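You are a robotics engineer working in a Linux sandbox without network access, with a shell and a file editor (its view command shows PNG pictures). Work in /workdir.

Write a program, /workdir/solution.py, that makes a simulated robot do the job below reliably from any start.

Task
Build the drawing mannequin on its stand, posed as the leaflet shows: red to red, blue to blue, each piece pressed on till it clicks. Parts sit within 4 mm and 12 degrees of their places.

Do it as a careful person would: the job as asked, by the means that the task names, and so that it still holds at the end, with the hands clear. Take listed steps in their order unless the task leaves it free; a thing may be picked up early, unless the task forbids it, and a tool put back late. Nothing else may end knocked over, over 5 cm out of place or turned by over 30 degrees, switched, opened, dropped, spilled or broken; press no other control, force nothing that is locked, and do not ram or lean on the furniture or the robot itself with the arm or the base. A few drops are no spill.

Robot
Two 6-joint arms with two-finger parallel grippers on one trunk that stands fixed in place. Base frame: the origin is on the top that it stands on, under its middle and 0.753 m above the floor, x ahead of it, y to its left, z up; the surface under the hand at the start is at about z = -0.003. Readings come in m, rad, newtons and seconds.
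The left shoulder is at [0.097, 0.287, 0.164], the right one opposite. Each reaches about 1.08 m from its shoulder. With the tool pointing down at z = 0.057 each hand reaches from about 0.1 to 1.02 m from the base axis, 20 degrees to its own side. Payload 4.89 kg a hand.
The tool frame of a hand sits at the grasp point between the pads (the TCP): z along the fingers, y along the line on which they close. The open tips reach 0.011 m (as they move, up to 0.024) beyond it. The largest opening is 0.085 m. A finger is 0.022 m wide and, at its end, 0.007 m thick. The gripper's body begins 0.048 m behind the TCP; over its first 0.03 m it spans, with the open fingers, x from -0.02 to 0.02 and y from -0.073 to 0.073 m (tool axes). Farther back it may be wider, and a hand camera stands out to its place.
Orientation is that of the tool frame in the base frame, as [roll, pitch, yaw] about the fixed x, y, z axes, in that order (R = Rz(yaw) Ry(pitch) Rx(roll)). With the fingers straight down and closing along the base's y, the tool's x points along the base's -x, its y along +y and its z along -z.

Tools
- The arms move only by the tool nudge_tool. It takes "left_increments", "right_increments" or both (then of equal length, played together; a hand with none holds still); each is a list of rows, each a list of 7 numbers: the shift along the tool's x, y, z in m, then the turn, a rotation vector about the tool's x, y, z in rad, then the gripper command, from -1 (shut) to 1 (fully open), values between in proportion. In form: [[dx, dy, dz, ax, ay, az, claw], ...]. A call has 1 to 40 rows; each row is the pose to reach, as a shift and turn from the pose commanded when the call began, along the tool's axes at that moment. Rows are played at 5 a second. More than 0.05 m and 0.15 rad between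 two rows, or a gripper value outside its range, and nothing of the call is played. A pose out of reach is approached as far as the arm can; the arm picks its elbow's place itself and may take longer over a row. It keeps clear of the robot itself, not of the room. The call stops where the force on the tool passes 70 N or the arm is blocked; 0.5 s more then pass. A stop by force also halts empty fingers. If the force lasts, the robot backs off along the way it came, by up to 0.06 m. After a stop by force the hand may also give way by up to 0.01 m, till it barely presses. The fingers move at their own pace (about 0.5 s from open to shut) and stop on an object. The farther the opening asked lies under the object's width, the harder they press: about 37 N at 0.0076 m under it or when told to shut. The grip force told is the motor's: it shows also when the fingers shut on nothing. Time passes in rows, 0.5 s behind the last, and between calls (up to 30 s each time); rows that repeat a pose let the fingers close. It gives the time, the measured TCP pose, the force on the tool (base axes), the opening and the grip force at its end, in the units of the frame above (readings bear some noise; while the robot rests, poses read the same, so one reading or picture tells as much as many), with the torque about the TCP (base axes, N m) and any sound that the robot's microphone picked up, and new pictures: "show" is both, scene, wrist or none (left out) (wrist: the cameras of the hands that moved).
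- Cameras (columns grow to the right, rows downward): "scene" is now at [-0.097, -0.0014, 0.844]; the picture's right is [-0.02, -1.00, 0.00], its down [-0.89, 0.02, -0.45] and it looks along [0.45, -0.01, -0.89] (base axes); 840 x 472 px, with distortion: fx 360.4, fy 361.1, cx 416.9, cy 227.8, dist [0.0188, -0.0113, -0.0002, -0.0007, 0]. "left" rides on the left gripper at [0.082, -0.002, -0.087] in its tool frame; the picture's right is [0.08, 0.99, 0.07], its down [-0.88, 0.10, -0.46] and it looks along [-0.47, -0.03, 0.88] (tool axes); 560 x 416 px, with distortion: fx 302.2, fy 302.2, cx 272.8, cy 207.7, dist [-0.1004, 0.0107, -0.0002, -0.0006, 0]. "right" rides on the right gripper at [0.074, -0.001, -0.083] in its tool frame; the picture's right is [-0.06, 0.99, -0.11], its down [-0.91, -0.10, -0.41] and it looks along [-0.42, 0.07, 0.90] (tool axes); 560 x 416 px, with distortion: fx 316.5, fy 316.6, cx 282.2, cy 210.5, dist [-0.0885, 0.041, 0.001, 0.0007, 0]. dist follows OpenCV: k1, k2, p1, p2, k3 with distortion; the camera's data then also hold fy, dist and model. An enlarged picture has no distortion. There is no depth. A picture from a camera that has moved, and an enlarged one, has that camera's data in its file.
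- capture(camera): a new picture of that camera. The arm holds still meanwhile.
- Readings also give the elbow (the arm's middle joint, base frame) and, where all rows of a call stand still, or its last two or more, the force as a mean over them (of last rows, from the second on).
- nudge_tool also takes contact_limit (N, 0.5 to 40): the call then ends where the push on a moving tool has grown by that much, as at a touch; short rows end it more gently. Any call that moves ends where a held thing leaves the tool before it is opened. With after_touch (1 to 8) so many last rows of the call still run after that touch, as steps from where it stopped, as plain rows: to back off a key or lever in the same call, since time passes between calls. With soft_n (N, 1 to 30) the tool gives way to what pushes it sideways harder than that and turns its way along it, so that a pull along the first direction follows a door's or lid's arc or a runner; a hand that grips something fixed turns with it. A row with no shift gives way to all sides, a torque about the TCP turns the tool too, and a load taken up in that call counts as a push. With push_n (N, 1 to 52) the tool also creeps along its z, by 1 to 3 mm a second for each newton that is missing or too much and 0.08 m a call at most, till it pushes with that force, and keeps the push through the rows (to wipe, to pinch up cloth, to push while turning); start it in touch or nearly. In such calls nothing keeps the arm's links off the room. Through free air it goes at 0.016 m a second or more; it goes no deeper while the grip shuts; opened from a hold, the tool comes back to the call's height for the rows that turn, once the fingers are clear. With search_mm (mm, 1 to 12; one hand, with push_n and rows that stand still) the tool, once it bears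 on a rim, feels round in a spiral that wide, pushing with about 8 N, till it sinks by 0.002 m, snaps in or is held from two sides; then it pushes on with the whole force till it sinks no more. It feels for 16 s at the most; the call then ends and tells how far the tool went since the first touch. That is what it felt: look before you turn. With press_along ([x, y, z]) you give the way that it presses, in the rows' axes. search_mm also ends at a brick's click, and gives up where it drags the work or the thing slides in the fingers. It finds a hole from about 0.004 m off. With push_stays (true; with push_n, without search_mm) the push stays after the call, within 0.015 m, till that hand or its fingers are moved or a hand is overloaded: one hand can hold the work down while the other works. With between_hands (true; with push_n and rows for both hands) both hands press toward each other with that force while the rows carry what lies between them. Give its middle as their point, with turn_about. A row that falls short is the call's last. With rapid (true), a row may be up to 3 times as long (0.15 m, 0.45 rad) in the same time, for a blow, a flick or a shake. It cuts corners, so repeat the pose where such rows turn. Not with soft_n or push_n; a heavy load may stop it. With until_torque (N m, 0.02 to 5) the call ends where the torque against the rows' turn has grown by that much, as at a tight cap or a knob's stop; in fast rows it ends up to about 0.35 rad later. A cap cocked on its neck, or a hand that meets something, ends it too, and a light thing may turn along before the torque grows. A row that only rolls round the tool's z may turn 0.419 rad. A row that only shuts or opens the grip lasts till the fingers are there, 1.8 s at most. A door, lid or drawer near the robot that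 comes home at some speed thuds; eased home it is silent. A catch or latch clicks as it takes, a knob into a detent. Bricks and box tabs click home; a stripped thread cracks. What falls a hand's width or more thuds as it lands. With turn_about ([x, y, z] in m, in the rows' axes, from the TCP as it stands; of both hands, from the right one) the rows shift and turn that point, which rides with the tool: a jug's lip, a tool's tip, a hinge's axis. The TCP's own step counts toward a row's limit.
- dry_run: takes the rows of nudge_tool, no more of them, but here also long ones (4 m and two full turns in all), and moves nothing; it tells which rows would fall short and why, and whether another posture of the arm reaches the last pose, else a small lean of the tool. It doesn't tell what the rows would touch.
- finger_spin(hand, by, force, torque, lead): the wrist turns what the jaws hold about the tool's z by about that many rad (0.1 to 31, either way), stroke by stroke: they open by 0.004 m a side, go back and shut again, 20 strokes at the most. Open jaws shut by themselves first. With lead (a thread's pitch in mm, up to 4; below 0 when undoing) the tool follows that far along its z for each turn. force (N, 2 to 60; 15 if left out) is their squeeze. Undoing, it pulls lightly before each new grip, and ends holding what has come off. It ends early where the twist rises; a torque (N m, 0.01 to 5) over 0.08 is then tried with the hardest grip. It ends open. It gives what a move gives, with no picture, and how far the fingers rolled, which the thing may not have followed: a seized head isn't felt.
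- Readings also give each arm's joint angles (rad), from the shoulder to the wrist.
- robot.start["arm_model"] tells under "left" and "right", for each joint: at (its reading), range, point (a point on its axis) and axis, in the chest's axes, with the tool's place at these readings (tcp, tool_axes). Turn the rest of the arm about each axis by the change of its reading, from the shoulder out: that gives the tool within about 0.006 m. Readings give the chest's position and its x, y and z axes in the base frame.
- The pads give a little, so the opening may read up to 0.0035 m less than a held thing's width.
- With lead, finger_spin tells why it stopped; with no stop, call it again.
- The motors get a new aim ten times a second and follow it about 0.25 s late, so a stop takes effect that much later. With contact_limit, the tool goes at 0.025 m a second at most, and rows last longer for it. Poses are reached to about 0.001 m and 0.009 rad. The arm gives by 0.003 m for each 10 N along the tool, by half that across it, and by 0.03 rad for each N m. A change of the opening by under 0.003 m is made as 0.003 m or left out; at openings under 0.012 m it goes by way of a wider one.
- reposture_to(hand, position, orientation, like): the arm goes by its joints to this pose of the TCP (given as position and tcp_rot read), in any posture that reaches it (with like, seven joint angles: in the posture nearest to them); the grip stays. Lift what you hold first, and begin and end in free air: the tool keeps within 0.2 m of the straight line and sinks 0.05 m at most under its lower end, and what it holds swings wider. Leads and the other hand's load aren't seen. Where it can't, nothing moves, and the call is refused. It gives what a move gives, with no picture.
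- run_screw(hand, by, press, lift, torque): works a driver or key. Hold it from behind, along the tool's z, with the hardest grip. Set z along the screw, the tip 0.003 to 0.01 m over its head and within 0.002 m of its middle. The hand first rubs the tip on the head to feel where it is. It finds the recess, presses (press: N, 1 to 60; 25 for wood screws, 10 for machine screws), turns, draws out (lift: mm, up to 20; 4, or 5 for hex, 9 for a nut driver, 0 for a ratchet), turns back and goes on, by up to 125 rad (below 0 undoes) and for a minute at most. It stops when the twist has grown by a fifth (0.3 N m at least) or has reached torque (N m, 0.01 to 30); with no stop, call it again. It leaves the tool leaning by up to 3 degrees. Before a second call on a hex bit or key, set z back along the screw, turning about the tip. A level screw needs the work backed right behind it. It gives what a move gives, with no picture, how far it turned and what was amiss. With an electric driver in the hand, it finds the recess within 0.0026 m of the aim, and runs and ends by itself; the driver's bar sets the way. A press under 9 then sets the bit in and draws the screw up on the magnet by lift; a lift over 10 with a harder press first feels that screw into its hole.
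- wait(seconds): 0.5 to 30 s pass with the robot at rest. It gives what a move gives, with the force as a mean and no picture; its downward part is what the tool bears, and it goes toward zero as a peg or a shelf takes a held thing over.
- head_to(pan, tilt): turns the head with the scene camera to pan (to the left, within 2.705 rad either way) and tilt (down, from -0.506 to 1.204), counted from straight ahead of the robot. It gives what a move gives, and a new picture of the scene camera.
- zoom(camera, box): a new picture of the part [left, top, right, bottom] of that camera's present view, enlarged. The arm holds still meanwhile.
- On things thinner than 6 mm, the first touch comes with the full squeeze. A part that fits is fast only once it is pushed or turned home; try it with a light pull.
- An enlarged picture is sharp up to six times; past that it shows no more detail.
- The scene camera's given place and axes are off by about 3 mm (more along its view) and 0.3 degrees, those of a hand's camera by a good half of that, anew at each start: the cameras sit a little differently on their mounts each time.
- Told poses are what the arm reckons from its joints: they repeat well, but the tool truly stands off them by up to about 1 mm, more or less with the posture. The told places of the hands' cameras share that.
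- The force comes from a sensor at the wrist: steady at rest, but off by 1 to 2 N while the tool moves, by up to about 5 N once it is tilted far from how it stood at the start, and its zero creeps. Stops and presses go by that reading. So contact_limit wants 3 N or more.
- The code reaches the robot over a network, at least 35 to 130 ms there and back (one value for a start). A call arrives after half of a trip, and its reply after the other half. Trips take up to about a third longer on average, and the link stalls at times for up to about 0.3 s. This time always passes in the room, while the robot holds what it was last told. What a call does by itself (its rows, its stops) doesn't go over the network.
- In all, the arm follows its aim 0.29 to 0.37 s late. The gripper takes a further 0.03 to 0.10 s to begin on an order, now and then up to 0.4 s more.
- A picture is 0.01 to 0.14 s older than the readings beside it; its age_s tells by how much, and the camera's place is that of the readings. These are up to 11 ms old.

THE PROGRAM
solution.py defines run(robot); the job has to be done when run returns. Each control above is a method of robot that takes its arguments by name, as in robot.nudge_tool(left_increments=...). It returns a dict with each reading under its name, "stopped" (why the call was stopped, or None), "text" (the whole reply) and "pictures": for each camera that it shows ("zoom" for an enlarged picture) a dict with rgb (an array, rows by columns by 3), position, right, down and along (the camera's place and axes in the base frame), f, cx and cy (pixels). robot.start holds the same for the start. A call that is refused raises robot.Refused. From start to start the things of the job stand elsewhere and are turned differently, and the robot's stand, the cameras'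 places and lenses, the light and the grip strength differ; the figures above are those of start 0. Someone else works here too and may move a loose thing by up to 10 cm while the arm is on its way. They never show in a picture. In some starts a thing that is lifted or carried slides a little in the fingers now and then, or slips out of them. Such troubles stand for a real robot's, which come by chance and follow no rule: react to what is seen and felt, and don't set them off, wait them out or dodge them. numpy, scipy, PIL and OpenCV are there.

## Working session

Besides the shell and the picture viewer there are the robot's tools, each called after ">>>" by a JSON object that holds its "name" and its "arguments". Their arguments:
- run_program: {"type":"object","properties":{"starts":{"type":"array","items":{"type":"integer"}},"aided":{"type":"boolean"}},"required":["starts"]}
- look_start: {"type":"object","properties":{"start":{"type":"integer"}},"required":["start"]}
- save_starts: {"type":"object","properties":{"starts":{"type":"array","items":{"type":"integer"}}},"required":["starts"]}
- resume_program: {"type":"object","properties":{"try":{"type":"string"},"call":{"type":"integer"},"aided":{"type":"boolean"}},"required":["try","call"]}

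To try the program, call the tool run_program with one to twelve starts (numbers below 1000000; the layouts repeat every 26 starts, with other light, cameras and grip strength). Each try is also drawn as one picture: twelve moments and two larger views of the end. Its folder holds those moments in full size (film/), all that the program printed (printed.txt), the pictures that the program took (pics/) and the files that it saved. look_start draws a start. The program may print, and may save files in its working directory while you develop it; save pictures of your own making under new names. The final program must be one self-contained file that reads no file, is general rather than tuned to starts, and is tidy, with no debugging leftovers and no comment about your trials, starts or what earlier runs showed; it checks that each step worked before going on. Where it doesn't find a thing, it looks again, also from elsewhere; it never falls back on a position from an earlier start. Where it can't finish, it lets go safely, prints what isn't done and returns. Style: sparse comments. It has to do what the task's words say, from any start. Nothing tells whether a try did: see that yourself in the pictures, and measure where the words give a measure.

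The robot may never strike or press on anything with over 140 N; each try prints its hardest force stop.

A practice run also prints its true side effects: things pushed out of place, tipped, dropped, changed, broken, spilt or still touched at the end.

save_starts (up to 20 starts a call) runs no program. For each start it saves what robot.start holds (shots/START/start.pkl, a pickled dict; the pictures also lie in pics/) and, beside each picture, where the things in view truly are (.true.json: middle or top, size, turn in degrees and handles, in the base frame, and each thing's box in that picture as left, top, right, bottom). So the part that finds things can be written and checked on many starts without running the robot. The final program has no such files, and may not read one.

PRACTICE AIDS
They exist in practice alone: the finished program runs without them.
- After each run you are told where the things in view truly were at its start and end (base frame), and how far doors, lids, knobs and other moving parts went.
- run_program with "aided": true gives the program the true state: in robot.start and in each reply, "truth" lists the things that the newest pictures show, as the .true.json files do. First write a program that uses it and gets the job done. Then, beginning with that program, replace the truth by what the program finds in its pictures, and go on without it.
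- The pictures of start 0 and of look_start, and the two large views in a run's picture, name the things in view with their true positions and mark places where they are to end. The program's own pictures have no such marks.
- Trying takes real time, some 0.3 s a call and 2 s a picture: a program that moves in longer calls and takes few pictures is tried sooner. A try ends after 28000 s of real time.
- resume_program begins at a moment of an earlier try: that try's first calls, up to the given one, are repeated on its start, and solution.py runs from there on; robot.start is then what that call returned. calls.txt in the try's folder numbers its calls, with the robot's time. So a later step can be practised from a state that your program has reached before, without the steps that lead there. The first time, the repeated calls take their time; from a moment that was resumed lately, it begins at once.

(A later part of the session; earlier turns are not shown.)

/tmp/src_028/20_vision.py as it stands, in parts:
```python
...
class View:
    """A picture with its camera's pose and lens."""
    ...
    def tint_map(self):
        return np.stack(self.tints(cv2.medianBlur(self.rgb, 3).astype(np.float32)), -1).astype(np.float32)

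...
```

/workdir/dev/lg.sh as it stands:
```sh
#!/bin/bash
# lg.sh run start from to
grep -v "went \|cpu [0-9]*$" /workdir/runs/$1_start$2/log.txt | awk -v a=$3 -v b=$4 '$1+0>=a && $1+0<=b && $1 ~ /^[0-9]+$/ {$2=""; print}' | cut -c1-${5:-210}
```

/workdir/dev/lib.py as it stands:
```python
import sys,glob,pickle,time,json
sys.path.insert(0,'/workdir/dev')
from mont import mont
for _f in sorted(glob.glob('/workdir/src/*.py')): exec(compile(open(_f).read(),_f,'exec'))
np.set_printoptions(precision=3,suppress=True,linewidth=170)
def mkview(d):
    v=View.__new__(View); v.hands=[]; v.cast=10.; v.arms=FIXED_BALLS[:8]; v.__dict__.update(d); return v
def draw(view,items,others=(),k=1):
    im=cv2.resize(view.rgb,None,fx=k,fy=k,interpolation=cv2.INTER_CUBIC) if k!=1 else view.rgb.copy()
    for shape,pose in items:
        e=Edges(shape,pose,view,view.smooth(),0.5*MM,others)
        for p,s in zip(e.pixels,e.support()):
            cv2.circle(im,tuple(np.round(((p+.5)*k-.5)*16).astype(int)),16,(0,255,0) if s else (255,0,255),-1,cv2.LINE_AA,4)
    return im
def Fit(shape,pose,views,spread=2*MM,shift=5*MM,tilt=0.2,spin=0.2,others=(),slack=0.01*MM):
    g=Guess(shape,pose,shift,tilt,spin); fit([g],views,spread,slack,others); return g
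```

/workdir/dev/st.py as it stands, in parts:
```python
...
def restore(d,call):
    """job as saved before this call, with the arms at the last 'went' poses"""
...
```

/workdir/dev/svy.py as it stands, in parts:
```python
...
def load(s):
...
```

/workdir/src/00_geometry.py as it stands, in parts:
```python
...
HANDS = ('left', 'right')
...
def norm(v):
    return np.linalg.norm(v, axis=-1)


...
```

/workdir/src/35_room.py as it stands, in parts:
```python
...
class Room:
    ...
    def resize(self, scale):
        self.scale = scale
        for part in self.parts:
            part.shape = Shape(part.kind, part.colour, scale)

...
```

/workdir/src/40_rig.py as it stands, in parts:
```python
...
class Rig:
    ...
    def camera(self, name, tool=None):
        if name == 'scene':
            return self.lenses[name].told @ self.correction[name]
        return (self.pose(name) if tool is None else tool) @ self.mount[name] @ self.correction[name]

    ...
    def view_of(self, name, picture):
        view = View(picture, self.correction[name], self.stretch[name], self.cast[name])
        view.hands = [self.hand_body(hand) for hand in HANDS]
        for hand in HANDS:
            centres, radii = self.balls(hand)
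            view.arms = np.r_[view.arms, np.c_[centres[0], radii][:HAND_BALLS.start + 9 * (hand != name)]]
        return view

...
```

```bash
cd /workdir && dev/lg.sh 031 9 150 200 170 | grep -v " fit \| sup " | head -40; grep "blue foot 0" runs/031_start9/log.txt | cut -c1-150 | tail -12; ls runs/031_start9/film; du -sh runs/031_start9 runs; df -h /workdir | tail -1
```

```text
150  L at [453.8 -83.6 98.4] off [-1.2 -0.4 -0.1] [0.2 -0.1 -0.2] F [2.3 -2.0 1.9] T [0.38 0.35 -0.03] open 49.2 {'contact_limit': 6}
151  L at [453.7 -83.5 98.6] off [-1.3 -0.3 0.1] [0.2 0.0 -0.2] F [3.1 -1.6 1.6] T [0.36 0.36 -0.06] open 39.9
152  L at [453.7 -83.4 98.6] off [-1.3 -0.2 0.1] [0.2 0.0 -0.2] F [3.4 -1.9 1.6] T [0.31 0.33 -0.09] open 39.9
153  R at [466.6 -107.4 97.4] off [0.6 -0.4 1.0] [-0.1 -0.2 0.1] F [-1.3 0.1 0.8] T [-0.14 -0.19 -0.10] open 15.5
154  R at [497.1 -136.7 140.0] off [0.7 -0.1 1.2] [-0.0 -0.3 0.1] F [-0.6 0.4 0.8] T [-0.20 -0.10 -0.02] open 15.5
155  direct 2.02 grasp [0.0 -11.4 2.1] z[-0.009 0.004 -1.000] x[-1.00 0.01 0.01]
157  TEXT ['stopped in row 14 (left hand): the held thing left the tool; the commanded pose is now the measured one']
157  L at [368.0 -124.0 104.1] off [-0.0 0.5 -0.0] [-0.4 0.2 -0.1] F [1.7 0.2 1.1] T [-0.01 0.26 -0.01] open 0.0 STOP
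157  TROUBLE follow the left arm stopped in row 14 (left hand): the held thing left the tool; the commanded pose is now the measured one
157  PRINT Trying again: the left arm stopped in row 14 (left hand): the held thing left the tool; the commanded pose is now the measured one.
162  saw 039_study.jpg ['blue forearm 0.94', 'hip 0.93', 'red thigh 0.92', 'neck 0.91', 'waist 0.74'] pins 4
163  saw 040_study.jpg ['head 0.98', 'blue forearm 0.94', 'neck 0.89', 'red thigh 0.72'] pins 5
164  saw 041_study.jpg ['blue arm 0.86'] pins 1
165  saw 042_study.jpg ['red arm 0.93', 'blue shin 0.89'] pins 5
166  saw 043_study.jpg ['chest 0.90'] pins 3
167  saw 044_study.jpg ['waist 0.92', 'hip 0.83'] pins 1
168  saw 045_study.jpg ['red arm 0.92', 'blue shin 0.91'] pins 3
169  saw 046_study.jpg ['red shin 0.96', 'red forearm 0.94', 'blue thigh 0.94'] pins 1
170  saw 047_study.jpg ['red thigh 0.96', 'blue forearm 0.94', 'hip 0.88', 'head 0.86'] pins 6
174  saw 048_study.jpg ['head 0.98', 'blue forearm 0.94', 'neck 0.89', 'red thigh 0.74'] pins 5
175  saw 049_study.jpg ['red thigh 0.89'] pins 1
176  saw 050_study.jpg ['blue forearm 0.94', 'hip 0.93', 'red thigh 0.92', 'neck 0.91', 'waist 0.73'] pins 4
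177  saw 051_study.jpg ['chest 0.90'] pins 3
178  saw 052_study.jpg ['red arm 0.92', 'blue shin 0.90'] pins 3
179  saw 053_study.jpg ['waist 0.92', 'hip 0.83'] pins 1
180  saw 054_study.jpg ['red arm 0.92', 'blue shin 0.89'] pins 5
181  saw 055_study.jpg ['red shin 0.96', 'red forearm 0.95', 'blue thigh 0.94'] pins 1
182  saw 056_study.jpg ['red thigh 0.96', 'blue forearm 0.94', 'hip 0.88', 'head 0.86'] pins 6
186  saw 057_study.jpg ['head 0.98', 'blue forearm 0.94', 'neck 0.89', 'red thigh 0.74'] pins 5
187  saw 058_study.jpg ['red thigh 0.89'] pins 1
188  saw 059_study.jpg ['blue forearm 0.93', 'hip 0.93', 'red thigh 0.92', 'neck 0.91', 'waist 0.74'] pins 4
189  saw 060_study.jpg ['red arm 0.92', 'blue shin 0.90'] pins 3
190  saw 061_study.jpg ['chest 0.90'] pins 3
191  saw 062_study.jpg ['waist 0.92', 'hip 0.83'] pins 1
192  saw 063_study.jpg ['red arm 0.92', 'blue shin 0.89'] pins 5
193  saw 064_study.jpg ['red shin 0.96', 'red forearm 0.94', 'blue thigh 0.94'] pins 1
194  saw 065_study.jpg ['red thigh 0.96', 'blue forearm 0.94', 'hip 0.88', 'head 0.86'] pins 6
197  saw 066_study.jpg ['hip 0.84'] pins 0
198  saw 067_study.jpg ['red arm 0.88', 'blue shin 0.87'] pins 2
199  saw 068_study.jpg ['blue shin 0.88', 'red arm 0.87'] pins 4
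  46  116.1     saw 005_study.jpg ['red arm 0.92', 'blue foot 0.93', 'blue shin 0.89'] pins 5
  48  116.1     saw 007_study.jpg ['red arm 0.92', 'blue foot 0.93', 'blue shin 0.91'] pins 3
 128  287.1    saw 031_study.jpg ['blue foot 0.95', 'red arm 0.90', 'blue shin 0.89'] pins 1
 130  291.5    saw 032_study.jpg ['blue foot 0.93', 'blue shin 0.92'] pins 2
2110 1885.4     saw 1437_study.jpg ['blue foot 0.62'] pins 2
2270 2020.3     saw 1542_study.jpg ['blue foot 0.71'] pins 1
00_0s.png
01_838s.png
02_1662s.png
03_2406s.png
04_2860s.png
05_3105s.png
06_3482s.png
07_3637s.png
08_3781s.png
09_4078s.png
10_4197s.png
11_4439s.png
1.6G	runs/031_start9
5.9G	runs
/dev/vda        252G  9.0G   73G  11% /
```

View /workdir/runs/031_start9/film.png

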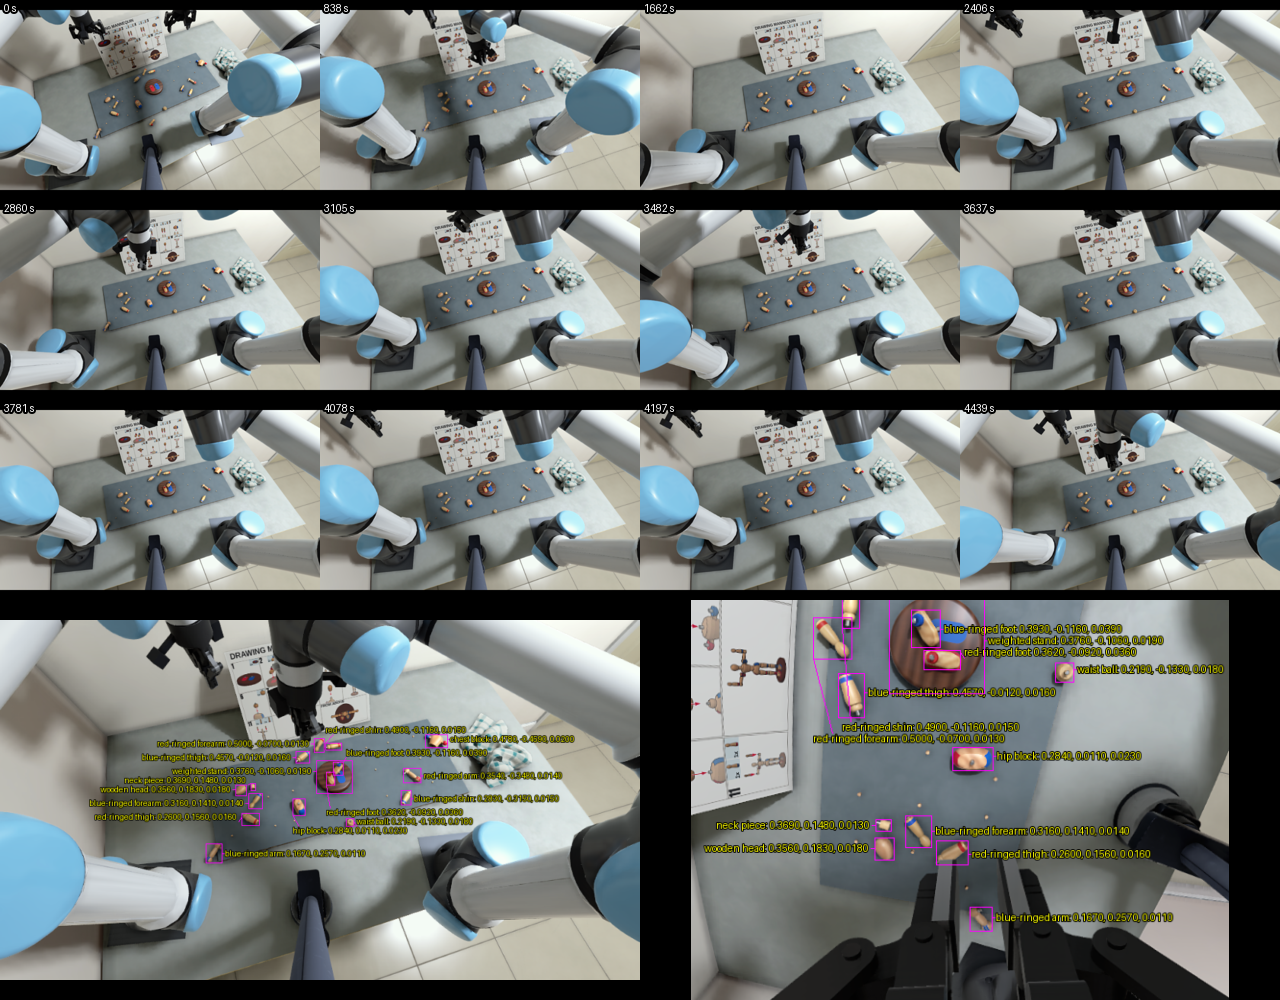

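```bash
cd /workdir && cat src/45_find.py
```

```text
# ---------------------------------------------------------------- finding things in pictures

TONES = ('none', 'wood', 'red', 'blue', 'metal')
SURE = 0.84
BOARD_SIZE = np.array([0.79, 0.306, 0.008])
LEAFLET = np.array([(x, y, z) for x in (-0.23, 0.23) for y, z in ((-0.004, 0), (0.15, 0.285), (0.21, 0.285), (0.21, 0))])


def fill(image, polygons, value):
    cv2.fillPoly(image, list(np.round(np.clip(polygons, -5e3, 5e3) * 16).astype(np.int32)), value, shift=4)


def fill_hull(image, pixels, value):
    fill(image, cv2.convexHull(pixels.astype(np.float32))[None, :, 0], value)


def disc(width):
    return cv2.getStructuringElement(cv2.MORPH_ELLIPSE, (int(width) | 1,) * 2)


def drawn(shape, pose, view):
    """The tones that a shape would show in a view."""
    image = np.zeros(view.size[::-1], np.uint8)
    eye = apply(inverse(pose), view.eye)
    for lump in sorted(shape.lumps, key=lambda lump: -norm(lump.centre - eye)):
        fill_hull(image, view.project(apply(pose, lump.points)), TONES.index(lump.colour))
        for polygons, tone in shape.paint if lump is shape.lumps[0] else ():
            normals = np.cross(polygons[:, 1] - polygons[:, 0], polygons[:, 3] - polygons[:, 0])
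            facing = ((eye - polygons[:, 0]) * normals).sum(1) > 0
            fill(image, view.project(apply(pose, polygons[facing])), TONES.index(tone))
    return image


def open_mask(view, bodies=()):
    """Where neither the robot nor one of the bodies fills the view."""
    image, back = np.ones(view.size[::-1], np.uint8), inverse(view.pose)
    clouds = [apply(pose, lump.points) for lumps, pose in (*view.hands, *bodies) for lump in lumps]
    for *centre, radius in view.arms:
        ring = lathe([(0, 0.92 * radius)], sides=16)[0] @ turn_onto(Z, unit(centre - view.eye)).T
        clouds.append(centre + ring)
    for cloud in clouds:
        depths = apply(back, cloud)[:, 2] - 0.02
        front, behind = depths > 0, depths <= 0
        if front.any():
            share = (depths[front, None] / (depths[front, None] - depths[behind]))[..., None]
            cuts = cloud[front, None] + share * (cloud[behind] - cloud[front, None])
            fill_hull(image, view.project(np.r_[cloud[front], cuts.reshape(-1, 3)]), 0)
    return image


def margins(view, mask, points):
    """How far inside a view's mask the points lie, in metres."""
    clear = cv2.distanceTransform(np.pad(mask[1:-1, 1:-1], 1), cv2.DIST_L2, 3)
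    return sample(clear, view.project(points)[None])[0] * norm(points - view.eye) / view.focal[0]


class Map:
    """Pictures laid out on a level, as seen from above."""

    def __init__(self, view, height, cell=0.003):
        xs, ys = np.arange(-0.15, 0.95, cell), np.arange(-0.95, 0.95, cell)
        self.cell, self.points = cell, lattice(xs, ys, [height]).reshape(len(xs), len(ys), 3)
        pixels = view.project(self.points)
        self.open = (sample(open_mask(view), pixels) > 0) & view.shows(pixels, 2)
        self.rgb = sample(view.rgb.astype(np.float32), pixels)
        self.logs = np.moveaxis(np.log(self.rgb + 8), -1, 0)

    def best_outline(self, feature, strength, line, spins, allowed=True):
        """The pose at which a line of corners best has the feature rising to its left."""
        soft = cv2.GaussianBlur(feature, (0, 0), 1.2)
        slopes = np.stack(np.gradient(soft), -1)
        slopes *= (cv2.erode(self.open.astype(np.uint8), np.ones((5, 5))) / np.hypot(norm(slopes), strength))[..., None]
        line = np.c_[line, np.zeros(len(line))]
        points = np.concatenate([np.linspace(a, b, int(norm(b - a) / self.cell)) for a, b in zip(line, line[1:])])
        normals, half = np.cross(Z, unit(np.gradient(points, axis=0))), int(norm(points).max() / self.cell) + 1
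        best = -np.inf, None
        for axes in (turn(spin * Z) for spin in spins):
            kernel = np.zeros((2 * half + 1, 2 * half + 1, 2), np.float32)
            kernel[tuple(np.round(points @ axes[:2].T / self.cell + half).astype(int).T)] = normals @ axes[:2].T
            scores = sum(cv2.filter2D(slopes[..., k], -1, kernel[..., k], borderType=cv2.BORDER_CONSTANT)
                         for k in (0, 1)) * allowed / len(points)
            if scores.max() > best[0]:
                best = scores.max(), frame(self.points.reshape(-1, 3)[scores.argmax()], axes)
        return best[1]


def find_pads(view):
    """The rough pose of the bare stand, from its red and its blue pad."""
    top = Map(view, 0.023, 0.002)
    red, green, blue = top.logs
    middles = []
    for tint in (red - green, blue - red):
        tint = tint - np.median(tint[top.open])
        strong = cv2.morphologyEx(np.where(top.open, tint, 0), cv2.MORPH_OPEN, np.ones((5, 5)))
        _, _, boxes, cells = cv2.connectedComponentsWithStats((strong > 0.75).astype(np.uint8))
        areas = boxes[:, 4] * (top.cell / MM) ** 2
        middles.append([(top.points[0, 0] + top.cell * np.r_[cell[::-1], 0], area) for cell, area in zip(cells, areas)])
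    pairs = [(abs(np.log(a / 1000)) + abs(np.log(b / 1000)), (left + right) / 2, azimuth_of(right - left))
             for (left, a), (right, b) in itertools.product(*middles)
             if 0.022 < norm(right - left) < 0.045 and left[0] < 0.58]
    if not pairs:
        return None
    _, middle, spin = min(pairs, key=lambda pair: pair[0])
    return spun(frame(middle), spin) @ frame(0.011 * Y)


def rectangle(half):
    return np.multiply([(1, 1), (-1, 1), (-1, -1), (1, -1), (1, 1)], half)


def find_furniture(view, room):
    """Finds the board under the stand, the leaflet behind it and the walls at the table's edges."""
    level = apply(room.stand.pose, room.stand.shape.points)[:, 2].min()
    room.table, room.board_half = level - BOARD_SIZE[2] * room.scale, BOARD_SIZE[:2] * room.scale / 2
    top, table = Map(view, level), Map(view, room.table)
    spin = -np.pi / 2
    for spread in (0.6, 0.025):
        room.board = top.best_outline(top.logs[2] - top.logs[0], 0.02, rectangle(room.board_half),
                                      spin + np.arange(-spread, spread, 0.004 + spread / 30),
                                      norm(top.points - room.stand.centre) < 0.16)
        spin = azimuth_of(room.board[:3, 0])
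    along, behind, _ = np.moveaxis(apply(inverse(room.board), table.points), -1, 0)
    leaflet = table.best_outline(table.logs.mean(0), 0.08, [(-0.24, 0.14), (-0.21, 0), (0.21, 0), (0.24, 0.14)],
                                 spin + np.arange(-0.2, 0.2, 0.02), (np.abs(along) < 0.4) & (behind > 0.1))
    room.leaflet = Lump(apply(leaflet, LEAFLET))
    middle = table.best_outline(table.logs[2] - 1.2 * table.logs[0], 0.02, rectangle(TABLE_HALF),
                                spin + np.arange(-0.1, 0.1, 0.01), np.hypot(along, behind) < 0.11)
    ways = middle[:3, 0], -middle[:3, 1]
    room.walls = np.array([(*way, half - way @ middle[:3, 3]) for way, half in zip(ways, TABLE_HALF)])


def colour_cast(view, room):
    """By how much red exceeds blue on the table's shaded parts in a view, judged by the board."""
    spots = apply(room.board, lattice(*(np.linspace(-0.9, 0.9, 40) * half for half in room.board_half), [0]))
    pixels = view.project(spots)
    columns, rows = pixels[view.shows(pixels)].astype(int).T
    keep = open_mask(view, room.bodies(room.board[:3, 3], 1))[rows, columns] > 0
    if keep.sum() < 20:
        return view.cast
    return 20 + 0.5 * float(np.median(view.smooth()[rows[keep], columns[keep]] @ [1, 0, -1]))


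def resting_ups(kind):
    """Which of a part's directions may point up as it lies on the table."""
    sides = {'foot': [(1, -0.03, 0), (-1, -0.03, 0), (0, 0.4, -0.9)], 'stand': []}
    slopes = {'arm': (-0.05, -0.6), 'hip': (0, -1), 'chest': (0.14,), 'waist': (0, -1)}.get(kind, (0.05,))
    ups = sides.get(kind, [(0, side, slope) for slope in slopes for side in (1, -1)[:1 + (kind in ('arm', 'hip', 'chest'))]])
    return unit(ups + [(0, 0, 1)] * (kind not in ('shin', 'thigh', 'forearm')))


class Patch:
    """The tints of a small part of a view, to hold drawings of parts against."""

    def __init__(self, view, point, radius, cell, mask=None):
        scale, middle = view.pixels_per_metre(point), view.project(point)
        low, factor = middle - radius * scale, 1 / (cell * scale)
        self.view, self.cell = view.cut(low, middle + radius * scale, factor), cell
        mask = np.ones(view.size[::-1], np.float32) if mask is None else mask.astype(np.float32)
        size = tuple(self.view.size.tolist())
        self.tints, self.open = (cv2.resize(cv2.warpAffine(image, np.c_[3 * factor * np.eye(2), 1 - 3 * factor * low],
                                                           (3 * size[0], 3 * size[1])), size, interpolation=cv2.INTER_AREA)
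                                 for image in (view.tint_map, mask))
        self.tints *= self.open[..., None]
        self.demands = np.dstack([self.open, self.tints.sum(-1), self.tints[..., 1:].sum(-1), 1 - self.open])
        self.ring = disc(2 * round(3 * MM / cell))

    def match(self, shape, pose, slide=True):
        """How well a shape explains the tints, from 0 to 1, and its pose; it may slide on its level."""
        fine = copy.copy(self.view)
        fine.size, fine.focal, fine.centre = 2 * fine.size, 2 * fine.focal, 2 * fine.centre
        tones = drawn(shape, pose, fine)[::2, ::2]
        grown = cv2.dilate((tones > 0).astype(np.uint8), self.ring)
        left, top, width, height = cv2.boundingRect(grown)
        if not width:
            return 0.0, pose
        box = np.s_[top:top + height, left:left + width]
        tones = np.where((grown > 0) & (tones == 0), 5, tones)[box]
        rewards = np.float32([(0, 0, 0), (1, 0.3, 0), (0.5, 2, 0), (0.3, 0, 2), (0, 0, 0), (0, 0, 0)])[tones]
        demands = np.float32([(0, 0, 0, 0), (1, 0, 1, 0.4), (2, 0, 0, 0.8), (2, 0, 0, 0.8), (0, 0.3, 0, 0.2),
                              (0.001, 1, 0, 0.6)])[tones]
        if not slide:
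            return (self.tints[box] * rewards).sum() / (self.demands[box] * demands).sum(), pose
        scores = cv2.matchTemplate(self.tints, rewards, cv2.TM_CCORR)
        scores /= cv2.matchTemplate(self.demands, demands, cv2.TM_CCORR) + 0.01
        _, score, _, corner = cv2.minMaxLoc(scores)
        centre = apply(pose, shape.centre)
        moved = self.view.on_level(self.view.project(centre) + corner - (left, top), centre[2])
        return score, shifted(pose, moved - centre)


def likeness(guess, view, mask=None):
    """How sure it is, from 0 to 1, that a view shows the guess."""
    patch = Patch(view, guess.centre, 1.3 * guess.shape.radius + 5 * MM, 0.6 * guess.shape.spacing, mask)
    return (2 * patch.match(guess.shape, guess.pose, slide=False)[0] + guess.support) / 3


def explanations(view, mask, pixel, reach, parts, room):
    """The parts that may lie at a spot of a view, as (likeness, part, pose)."""
    foot = view.on_level(pixel, room.board[2, 3] + 0.008)
    grounds = [(foot[2] - room.heights(foot), np.eye(3))]
    if abs(room.off_board(foot)) < 0.025:
        outward = unit(room.off_board(foot + MM * np.eye(3)) - room.off_board(foot))
        grounds.append(((room.table + room.board[2, 3]) / 2, turn(0.33 * np.cross(Z, outward))))
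    rough = []
    for part in parts:
        shape, tried = part.shape, []
        patch = Patch(view, foot, max(1.2 * shape.radius, reach) + 0.008, 1.3 * shape.spacing, mask)
        for up, (level, slope) in itertools.product(resting_ups(part.kind), grounds):
            centre = view.on_level(pixel, level + ((shape.centre - shape.points) @ up).max())
            for spin in circle(1 if shape.round and up[2] == 1 else 24):
                axes = slope @ turn(spin * Z) @ turn_onto(up, Z)
                tried.append((*patch.match(shape, frame(centre - axes @ shape.centre, axes)), part))
        tried.sort(key=lambda item: -item[0])
        rough += tried[:1] + [item for item in tried if apart(item[1], tried[0][1])[1] > 0.7][:1]
    rough.sort(key=lambda item: -item[0])
    found = []
    for score, pose, part in rough[:6]:
        if score > max(0.42, rough[0][0] - 0.2):
            guess = Guess(part.shape, pose, np.array([4, 4, 1.5]) * MM, 0.01 if part.kind == 'stand' else 0.2)
            fit([guess], [view], 2 * part.shape.spacing, 0.01 * MM)
            found.append((likeness(guess, view, mask), part, guess.pose))
    return found


def blobs(view, mask, room, thinnest):
    """Patches of wood and paint on the table: middle pixel, place, reach and the areas (mm2) of their tints."""
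    tints = view.tint_map * mask[..., None]
    scale = view.pixels_per_metre(view.on_level(view.size / 2, room.table))
    tinted = (tints.sum(-1) > 0.5).astype(np.uint8)
    for step, size in ((cv2.MORPH_CLOSE, thinnest / 2), (cv2.MORPH_OPEN, thinnest)):
        tinted = cv2.morphologyEx(tinted, step, disc(size * scale))
    count, labels, boxes, middles = cv2.connectedComponentsWithStats(tinted)
    sums = np.stack([np.bincount(labels.ravel(), tints[..., k].ravel(), count) for k in range(3)], 1)
    for box, middle, areas in zip(boxes[1:], middles[1:], sums[1:]):
        place = view.on_level(middle, room.board[2, 3] + 3 * MM)
        scale = view.pixels_per_metre(place)
        if room.on_table(place):
            yield middle, place, box[2:4].max() / scale / 2, areas / (scale * MM) ** 2


def refind(shape, pose, view, mask=None, shift=(4 * MM, 4 * MM, 1.5 * MM), tilt=0.2):
    """A guess fitted to a view, for a shape that lies within about a centimetre of the pose."""
    patch = Patch(view, apply(pose, shape.centre), 1.2 * shape.radius + 0.012, 1.0 * shape.spacing, mask)
    guess = Guess(shape, patch.match(shape, pose)[1], shift, tilt)
    fit([guess], [view], 2 * shape.spacing, 0.01 * MM)
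    return guess


def is_missing(part, view, mask, rest):
    """Whether a view shows a part's supposed place, but little there that is not yet accounted for."""
    cover = drawn(part.shape, part.pose, view) > 0
    return (view.shows(view.project(part.centre)) and cover.any() and mask[cover].mean() > 0.8
            and (view.tint_map.sum(-1) * rest)[cover].mean() < 0.2)


def sightings(view, mask, parts, room):
    """Which of the parts a view shows, as (likeness, part, pose), and the mask without them."""
    found, parts, mask = [], list(parts), mask.copy()

    def accept(options, least):
        count = len(found)
        for score, part, pose in sorted(options, key=lambda item: -item[0] - 2 * item[1].shape.radius):
            cover = drawn(part.shape, pose, view) > 0
            if score > least and part in parts and cover.any() and mask[cover].mean() > 0.5:
                found.append((score, part, pose))
                parts.remove(part)
                mask[cv2.dilate(cover.astype(np.uint8), disc(7)) > 0] = 0
        return len(found) > count

    expected = []
    for part in parts:
        if part.pose is not None and view.shows(view.project(part.centre)):
            guess = refind(part.shape, part.pose, view, mask)
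            expected.append((likeness(guess, view, mask), part, guess.pose))
    accept(expected, SURE)
    for _ in range(3):
        options = list(expected)
        for pixel, place, reach, (wood, red, blue) in blobs(view, mask, room, 6 * MM):
            paint = {'red': red, 'blue': blue, None: np.inf}
            likely = [part for part in parts if paint[part.colour] > 8
                      and wood + red + blue > 0.4 * (part.shape.radius / MM) ** 2]
            if wood > 70 and reach < 0.09 and likely and view.shows(pixel, 0.018 * view.pixels_per_metre(place)):
                options += explanations(view, mask, pixel, reach, likely, room)
        if not accept(options, 0.62):
            break
    return found, mask
```

```bash
cd /workdir && sed -n 1,125p src/20_vision.py; ls runs/031_start9/pics | sed -n '1,4p;330,336p'; ls runs/031_start9/pics | wc -l; cat runs/031_start9/pics/$(ls runs/031_start9/pics | grep zoom.json | sed -n 100p) | tr -d ' \n' | cut -c1-600; grep -n "heights(" src/*.py | cut -c1-170
```

```text
# ---------------------------------------------------------------- vision

def camera_pose(picture):
    axes = np.c_[picture['right'], picture['down'], picture['along']]
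    return frame(picture['position'], Rotation.from_matrix(axes).as_matrix())


class View:
    """A picture with its camera's pose and lens."""

    def __init__(self, picture, correction=np.eye(4), stretch=1.0, cast=12.0):
        self.rgb = np.asarray(picture['rgb'], np.uint8)
        self.told = camera_pose(picture)
        self.told_focal = np.array([picture['f'], picture.get('fy') or picture['f']], float)
        self.correct(correction, stretch)
        self.centre = np.array([picture['cx'], picture['cy']], float)
        self.size = np.array(self.rgb.shape[1::-1])
        self.lens = None if picture.get('dist') is None else np.array(picture['dist'], float)
        self.cast = cast
        self.hands, self.arms = [], FIXED_BALLS[FIXED_BALLS[:, 2] < 0.12]

    def correct(self, correction, stretch):
        self.pose, self.stretch, self.focal = self.told @ correction, stretch, self.told_focal * stretch

    @property
    def eye(self):
        return self.pose[:3, 3]

    def imagined(self, pose, hands):
        view = copy.copy(self)
        view.pose, view.hands = pose, hands
        return view

    def cut(self, low, high, factor):
        """The camera of a part of this view, scaled."""
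        view = copy.copy(self)
        view.size = np.ceil((high - low) * factor).astype(int)
        view.focal, view.centre = self.focal * factor, (self.centre - low) * factor
        return view

    def project(self, points, pose=None):
        local = apply(inverse(self.pose if pose is None else pose), points)
        flat = local[..., :2] / np.maximum(local[..., 2:], 1e-3)
        if self.lens is not None:
            square = np.minimum((flat ** 2).sum(-1, keepdims=True), 2.5)
            flat = flat * (1 + self.lens[0] * square + self.lens[1] * square ** 2)
        return flat * self.focal + self.centre

    def rays(self, pixels):
        flat = (np.asarray(pixels, float) - self.centre) / self.focal
        if self.lens is not None:
            flat = cv2.undistortPoints(flat.reshape(-1, 1, 2), np.eye(3), self.lens).reshape(flat.shape)
        return unit(flat @ self.pose[:3, :2].T + self.pose[:3, 2])

    def on_level(self, pixels, height):
        rays = self.rays(pixels)
        return self.eye + rays * (height - self.eye[2]) / np.minimum(rays[..., 2:], -0.02)

    def shows(self, pixels, border=0):
        return ((pixels >= border) & (pixels <= self.size - 1 - border)).all(-1)

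    def pixels_per_metre(self, point):
        return self.focal[0] / max(apply(inverse(self.pose), point)[2], 0.02)

    def smooth(self):
        return cv2.GaussianBlur(self.rgb.astype(np.float32), (0, 0), 0.9)

    def tint_map(self):
        return np.stack(self.tints(cv2.medianBlur(self.rgb, 3).astype(np.float32)), -1).astype(np.float32)

    def tints(self, rgb):
        """How much each colour looks like wood, red paint and blue paint."""
        red, green, blue = np.moveaxis(rgb, -1, 0)
        is_red = ramp((red + blue - 2 * green) / (red + 15), 0.15, 0.3) * ramp(red - blue, 10, 20)
        is_blue = ramp((blue - green) / (blue + 15), 0.23, 0.33) * ramp(blue - red, 6, 14)
        return ramp(red - blue - self.cast, 6, 20) * (1 - is_red), is_red, is_blue


def sample(image, pixels):
    pixels = np.asarray(pixels, np.float32)
    return cv2.remap(image, pixels[..., 0], pixels[..., 1], cv2.INTER_LINEAR, borderMode=cv2.BORDER_REPLICATE)


def hidden(eye, points, bodies, margin=0.0):
    """Which points lie behind or in the given (lumps, pose) bodies."""
    result = np.zeros(len(points), bool)
    for lumps, pose in bodies:
        back = inverse(pose)
        local_eye, local = apply(back, eye), apply(back, points)
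        for lump in lumps:
            result |= lump.crossed(local_eye, local, margin)
    return result


def outline(shape, pose, view, others=()):
    """Visible points on a shape's outline and seams: in its frame, in the picture, their normals, and
    whether they part wood or paint from the background."""
    eye = apply(inverse(pose), view.eye)
    found = []
    for lump in shape.lumps:
        flat = view.project(apply(pose, lump.points)).astype(np.float32)
        ring = lump.points[cv2.convexHull(flat, returnPoints=False)[:, 0]]
        points, ways = along_loop(ring, shape.spacing)
        behind = eye + 2 * (points - eye)
        keep, free = np.ones(len(points), bool), np.full(len(points), lump.colour != 'metal')
        for rest in shape.lumps:
            if rest is not lump:
                over = rest.crossed(eye, behind, 0.15 * MM)
                free &= ~over
                keep &= ~(over if rest.colour == lump.colour else rest.crossed(eye, points, 0.15 * MM))
        found.append((points[keep], ways[keep], free[keep]))
    for points, ways, normals in shape.seams:
        keep = (unit(eye - points) * normals).sum(1) > 0.2
        keep &= ~hidden(eye, points + 0.8 * MM * normals, [(shape.lumps, np.eye(4))], 0.3 * MM)
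        found.append((points[keep], ways[keep], np.zeros(keep.sum(), bool)))
    points, ways, free = (np.concatenate(column) for column in zip(*found))
    world = apply(pose, points)
    pixels = view.project(world)
    step = unit(view.project(apply(pose, points + 0.1 * MM * ways)) - pixels)
    keep = view.shows(pixels, 4) & ~hidden(view.eye, world, view.hands, 1.5 * MM)
    keep[keep] = ~hidden(view.eye, world[keep], others, 0.5 * MM)
    return points[keep], pixels[keep], np.c_[step[:, 1], -step[:, 0]][keep], free[keep]


000_left.json
000_left.png
000_right.json
000_right.png
1145_zoom.png
1146_zoom.json
1146_zoom.png
1147_zoom.json
1147_zoom.png
1148_zoom.json
1148_zoom.png
9666
{"position":[-0.0973,-0.0063,0.8441],"right":[-0.1005,-0.9949,0.0],"down":[-0.887,0.0896,-0.453],"along":[0.4507,-0.0455,-0.8915],"f":2423.4,"cx":179.4,"cy":15.8,"age_s":0.027}
src/35_room.py:90:    def heights(self, points, margin=0.0):
src/45_find.py:200:    grounds = [(foot[2] - room.heights(foot), np.eye(3))]
src/50_plans.py:147:                      self.room.heights(apply(tools[k], box_corners(boxes))).min() - 8 * MM)
src/50_plans.py:225:        sunk = np.clip(room.heights(apply(lying, part.shape.skin)).min(), -1.5 * MM, 6 * MM)
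src/50_plans.py:234:                found[fine] = room.heights(apply(pose, grasps.corners[fine]), margin).min(1) - sunk
src/50_plans.py:315:                   and room.heights(apply(pose, box_corners(boxes))).min() > 0
```

```bash
cd /workdir && cat >> dev/st.py <<'E'
from PIL import Image
def pic(d,n,rig=None):
    f=glob.glob(d+'/pics/%03d_*.json'%n)[0]; D=json.load(open(f)); D['rgb']=np.array(Image.open(f[:-4]+'png').convert('RGB'))
    if rig is None: return View(D)
    name='scene' if D['position'][2]>.8 else min(HANDS,key=lambda h:norm(rig.camera(h)[:3,3]-D['position']))
    return rig.view_of(name,D)
def picnums(d): return sorted(int(f.split('/')[-1].split('_')[0]) for f in glob.glob(d+'/pics/*_zoom.json'))
E
cat > /tmp/t.py <<'E'
exec(open('/workdir/dev/st.py').read())
ims=[]
for s in (3,7,9,15,17,18,19,20,21,22,24,25):
    d='runs/031_start%d'%s; st=sorted(int(x.split('_')[-1][:-4]) for x in glob.glob(d+'/state_*.pkl'))
    ns=picnums(d); 
    for n in ([n for n in ns if n<st[2]][-1:] if s!=9 else [2110,2270])+([2] if s in (3,17,22) else []):
        job=restore(d,max(n,st[0])); v=pic(d,n,job.rig)
        ims.append(cv2.resize(np.concatenate([cv2.resize(v.rgb,(560,416)),cv2.resize((v.tint_map[...,[1,0,2]]*255).astype(np.uint8),(560,416))],1),(448,166),interpolation=cv2.INTER_AREA))
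while len(ims)%3: ims.append(ims[0]*0)
Image.fromarray(np.concatenate([np.concatenate(ims[i:i+3],1) for i in range(0,len(ims),3)])).save('/tmp/m.jpg',quality=88)
E
python3 /tmp/t.py
```

```text
(no output)
```

View /tmp/m.jpg

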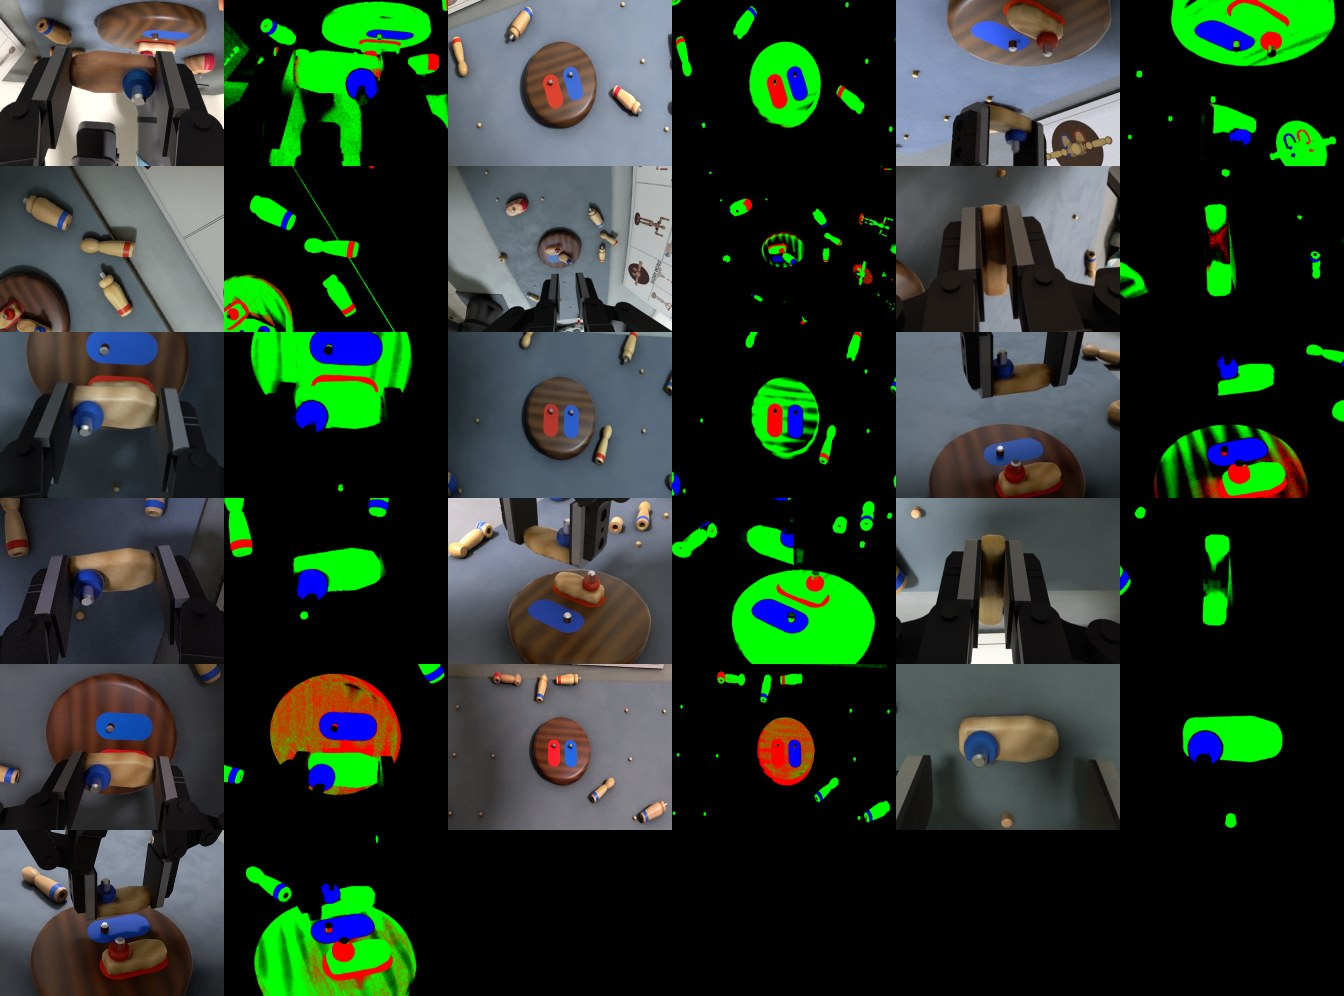

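```bash
cd /workdir && sed -n 125,244p src/20_vision.py; sed -n 1,61p src/10_shapes.py | grep -n "def \|class "
```

```text
def motion(view, points, normals, about):
    """Pixels along the normals for each metre of shift and each radian of turn about a point."""
    moved = view.project(points[:, None] + 1e-5 * np.eye(3)) - view.project(points)[:, None]
    by_shift = (moved * normals[:, None]).sum(-1) / 1e-5
    return np.c_[by_shift, np.cross(points - about, by_shift)]


class Edges:
    """The edges that a picture shows across a shape's expected outline."""

    def __init__(self, shape, pose, view, image, reach, others):
        self.view = view
        self.points, self.pixels, self.normals, free = outline(shape, pose, view, others)
        self.scale = view.pixels_per_metre(apply(pose, shape.centre))
        self.offsets = self.strength = np.zeros((0, 1))
        if not len(self.points):
            return
        count = int(max(reach * self.scale, 3)) + 4
        steps = np.arange(-count, count + 1.0)
        line = self.pixels[:, None] + steps[:, None] * self.normals[:, None]
        beside = 1.5 * self.normals[:, None, ::-1] * [1, -1]
        colours = sum(sample(image, line + k * beside) for k in (-1, 0, 1)) / 3
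        change = colours[:, 2:] - colours[:, :-2]
        grey = change.mean(-1)
        slope = np.hypot(grey, 1.5 * norm(change - grey[..., None]))
        before, here, after = slope[:, 1:-3], slope[:, 2:-2], slope[:, 3:-1]
        peak = (here >= before) & (here > after)
        self.offsets = steps[3:-3] + peak * 0.5 * (after - before) / np.maximum(2 * here - before - after, 1e-6)
        contrast = (here / (3 + 0.04 * colours[:, 3:-3].mean(-1))) ** 2
        tinted = np.minimum(sum(view.tints(colours)), 1)
        fitting = (0.25 + 0.75 * tinted[:, :-6]) * (1 - 0.6 * tinted[:, 6:])
        self.seen = peak * contrast / (1 + contrast)
        self.strength = self.seen * np.where(free[:, None], fitting, 0.6)

    def pull(self, expected, spread):
        """Where each point's edge most likely is, in pixels along its normal, and how sure that is."""
        spread = max(spread * self.scale, 0.8)
        weights = self.strength * np.exp(-0.5 * ((self.offsets - expected[:, None]) / spread) ** 2)
        sharp = weights ** 2 + 1e-20
        best = weights.max(1)
        return (sharp * self.offsets).sum(1) / sharp.sum(1), best / (best + 0.2)

    def matches(self):
        """The points whose edges are clear, where those lie in the picture, and their normals."""
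        offsets, keep = self.pull(np.zeros(len(self.points)), 0.3 * MM)[0], self.support()
        return self.points[keep], (self.pixels + offsets[:, None] * self.normals)[keep], self.normals[keep]

    def support(self):
        if not len(self.points):
            return np.zeros(0, bool)
        return ((np.abs(self.offsets) < max(0.25 * MM * self.scale, 1.0)) & (self.seen > 0.4)).any(1)


class Guess:
    """A shape, where it is thought to be and how far off that may be."""

    def __init__(self, shape, pose, shift=5 * MM, tilt=0.2, spin=0.2):
        self.shape, self.first, self.pose = shape, pose, pose
        axis = np.outer(pose[:3, 2], pose[:3, 2])
        self.belief = block_diag(np.diag(1 / (np.ones(3) * shift) ** 2),
                                 (np.eye(3) - axis) / tilt ** 2 + axis / (0.003 if shape.round else spin) ** 2)
        self.edges, self.support = [], 0.0

    @property
    def centre(self):
        return apply(self.pose, self.shape.centre)

    def gone(self):
        return np.r_[self.centre - apply(self.first, self.shape.centre),
                     turn_of(self.pose[:3, :3] @ self.first[:3, :3].T)]


def fit(guesses, views, spread=2 * MM, slack=0.3 * MM, others=()):
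    """Moves the guesses till their outlines lie on the edges in the views, each of which may be out of
    place by its slack. Gives how far things appear shifted in each view."""
    images = [view.smooth() for view in views]
    belief = block_diag(*(guess.belief for guess in guesses),
                        np.diag(np.repeat(1 / np.broadcast_to(slack, len(views)) ** 2, 3)))
    shifts, count = np.zeros((len(views), 3)), 6 * len(guesses)

    def find_edges(reach):
        for guess in guesses:
            rest = [*others, *((other.shape.lumps, other.pose) for other in guesses if other is not guess)]
            guess.edges = [Edges(guess.shape, shifted(guess.pose, shift), view, image, reach,
                                 [(lumps, shifted(pose, shift)) for lumps, pose in rest])
                           for view, image, shift in zip(views, images, shifts)]

    for spread in np.geomspace(spread, 0.15 * MM, max(int(np.log(spread / (0.15 * MM)) / 0.45), 0) + 2):
        find_edges(3 * spread)
        terms = [(edges, np.r_[6 * i:6 * i + 6, count + 3 * j:count + 3 * j + 3],
                  motion(edges.view, apply(guess.pose, edges.points), edges.normals, guess.centre)[:, np.r_[:6, :3]])
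                 for i, guess in enumerate(guesses) for j, edges in enumerate(guess.edges)]
        gone = np.concatenate([*(guess.gone() for guess in guesses), *shifts])
        step = 0 * gone
        for _ in range(4):
            left, right = belief.copy(), -belief @ gone
            for edges, columns, rates in terms:
                offset, weight = edges.pull(rates @ step[columns], spread)
                weight = weight / max(1.5, spread * edges.scale) ** 2
                left[np.ix_(columns, columns)] += rates.T @ (rates * weight[:, None])
                right[columns] += rates.T @ (offset * weight)
            step = np.linalg.solve(left, right)
        for guess, change in zip(guesses, step[:count].reshape(-1, 6)):
            guess.pose = shifted(turned(guess.pose, turn(change[3:]), guess.centre), change[:3])
        shifts += step[count:].reshape(-1, 3)
    find_edges(0.5 * MM)
    for guess in guesses:
        support = np.concatenate([edges.support() for edges in guess.edges])
        guess.support = support.sum() / max(len(support), 20)
    return shifts


def insight(shape, pose, view, about, others=()):
    """What a view would tell of a shape's shift and its turn about a point, as an information matrix."""
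    points, _, normals, _ = outline(shape, pose, view, others)
    rates = motion(view, apply(pose, points), normals, about) / view.pixels_per_metre(about)
    return rates.T @ rates / (0.5 * MM) ** 2


3:def along_loop(loop, spacing):
13:class Lump:
16:    def __init__(self, points, colour='wood'):
23:    def moved(self, pose):
28:    def crossed(self, start, ends, margin):
40:    def distance(self, points):
43:    def skin(self, spacing):
51:def lathe(rings, at=(0, 0, 0), squareness=2.0, sides=32):
58:def facets(rings):
```

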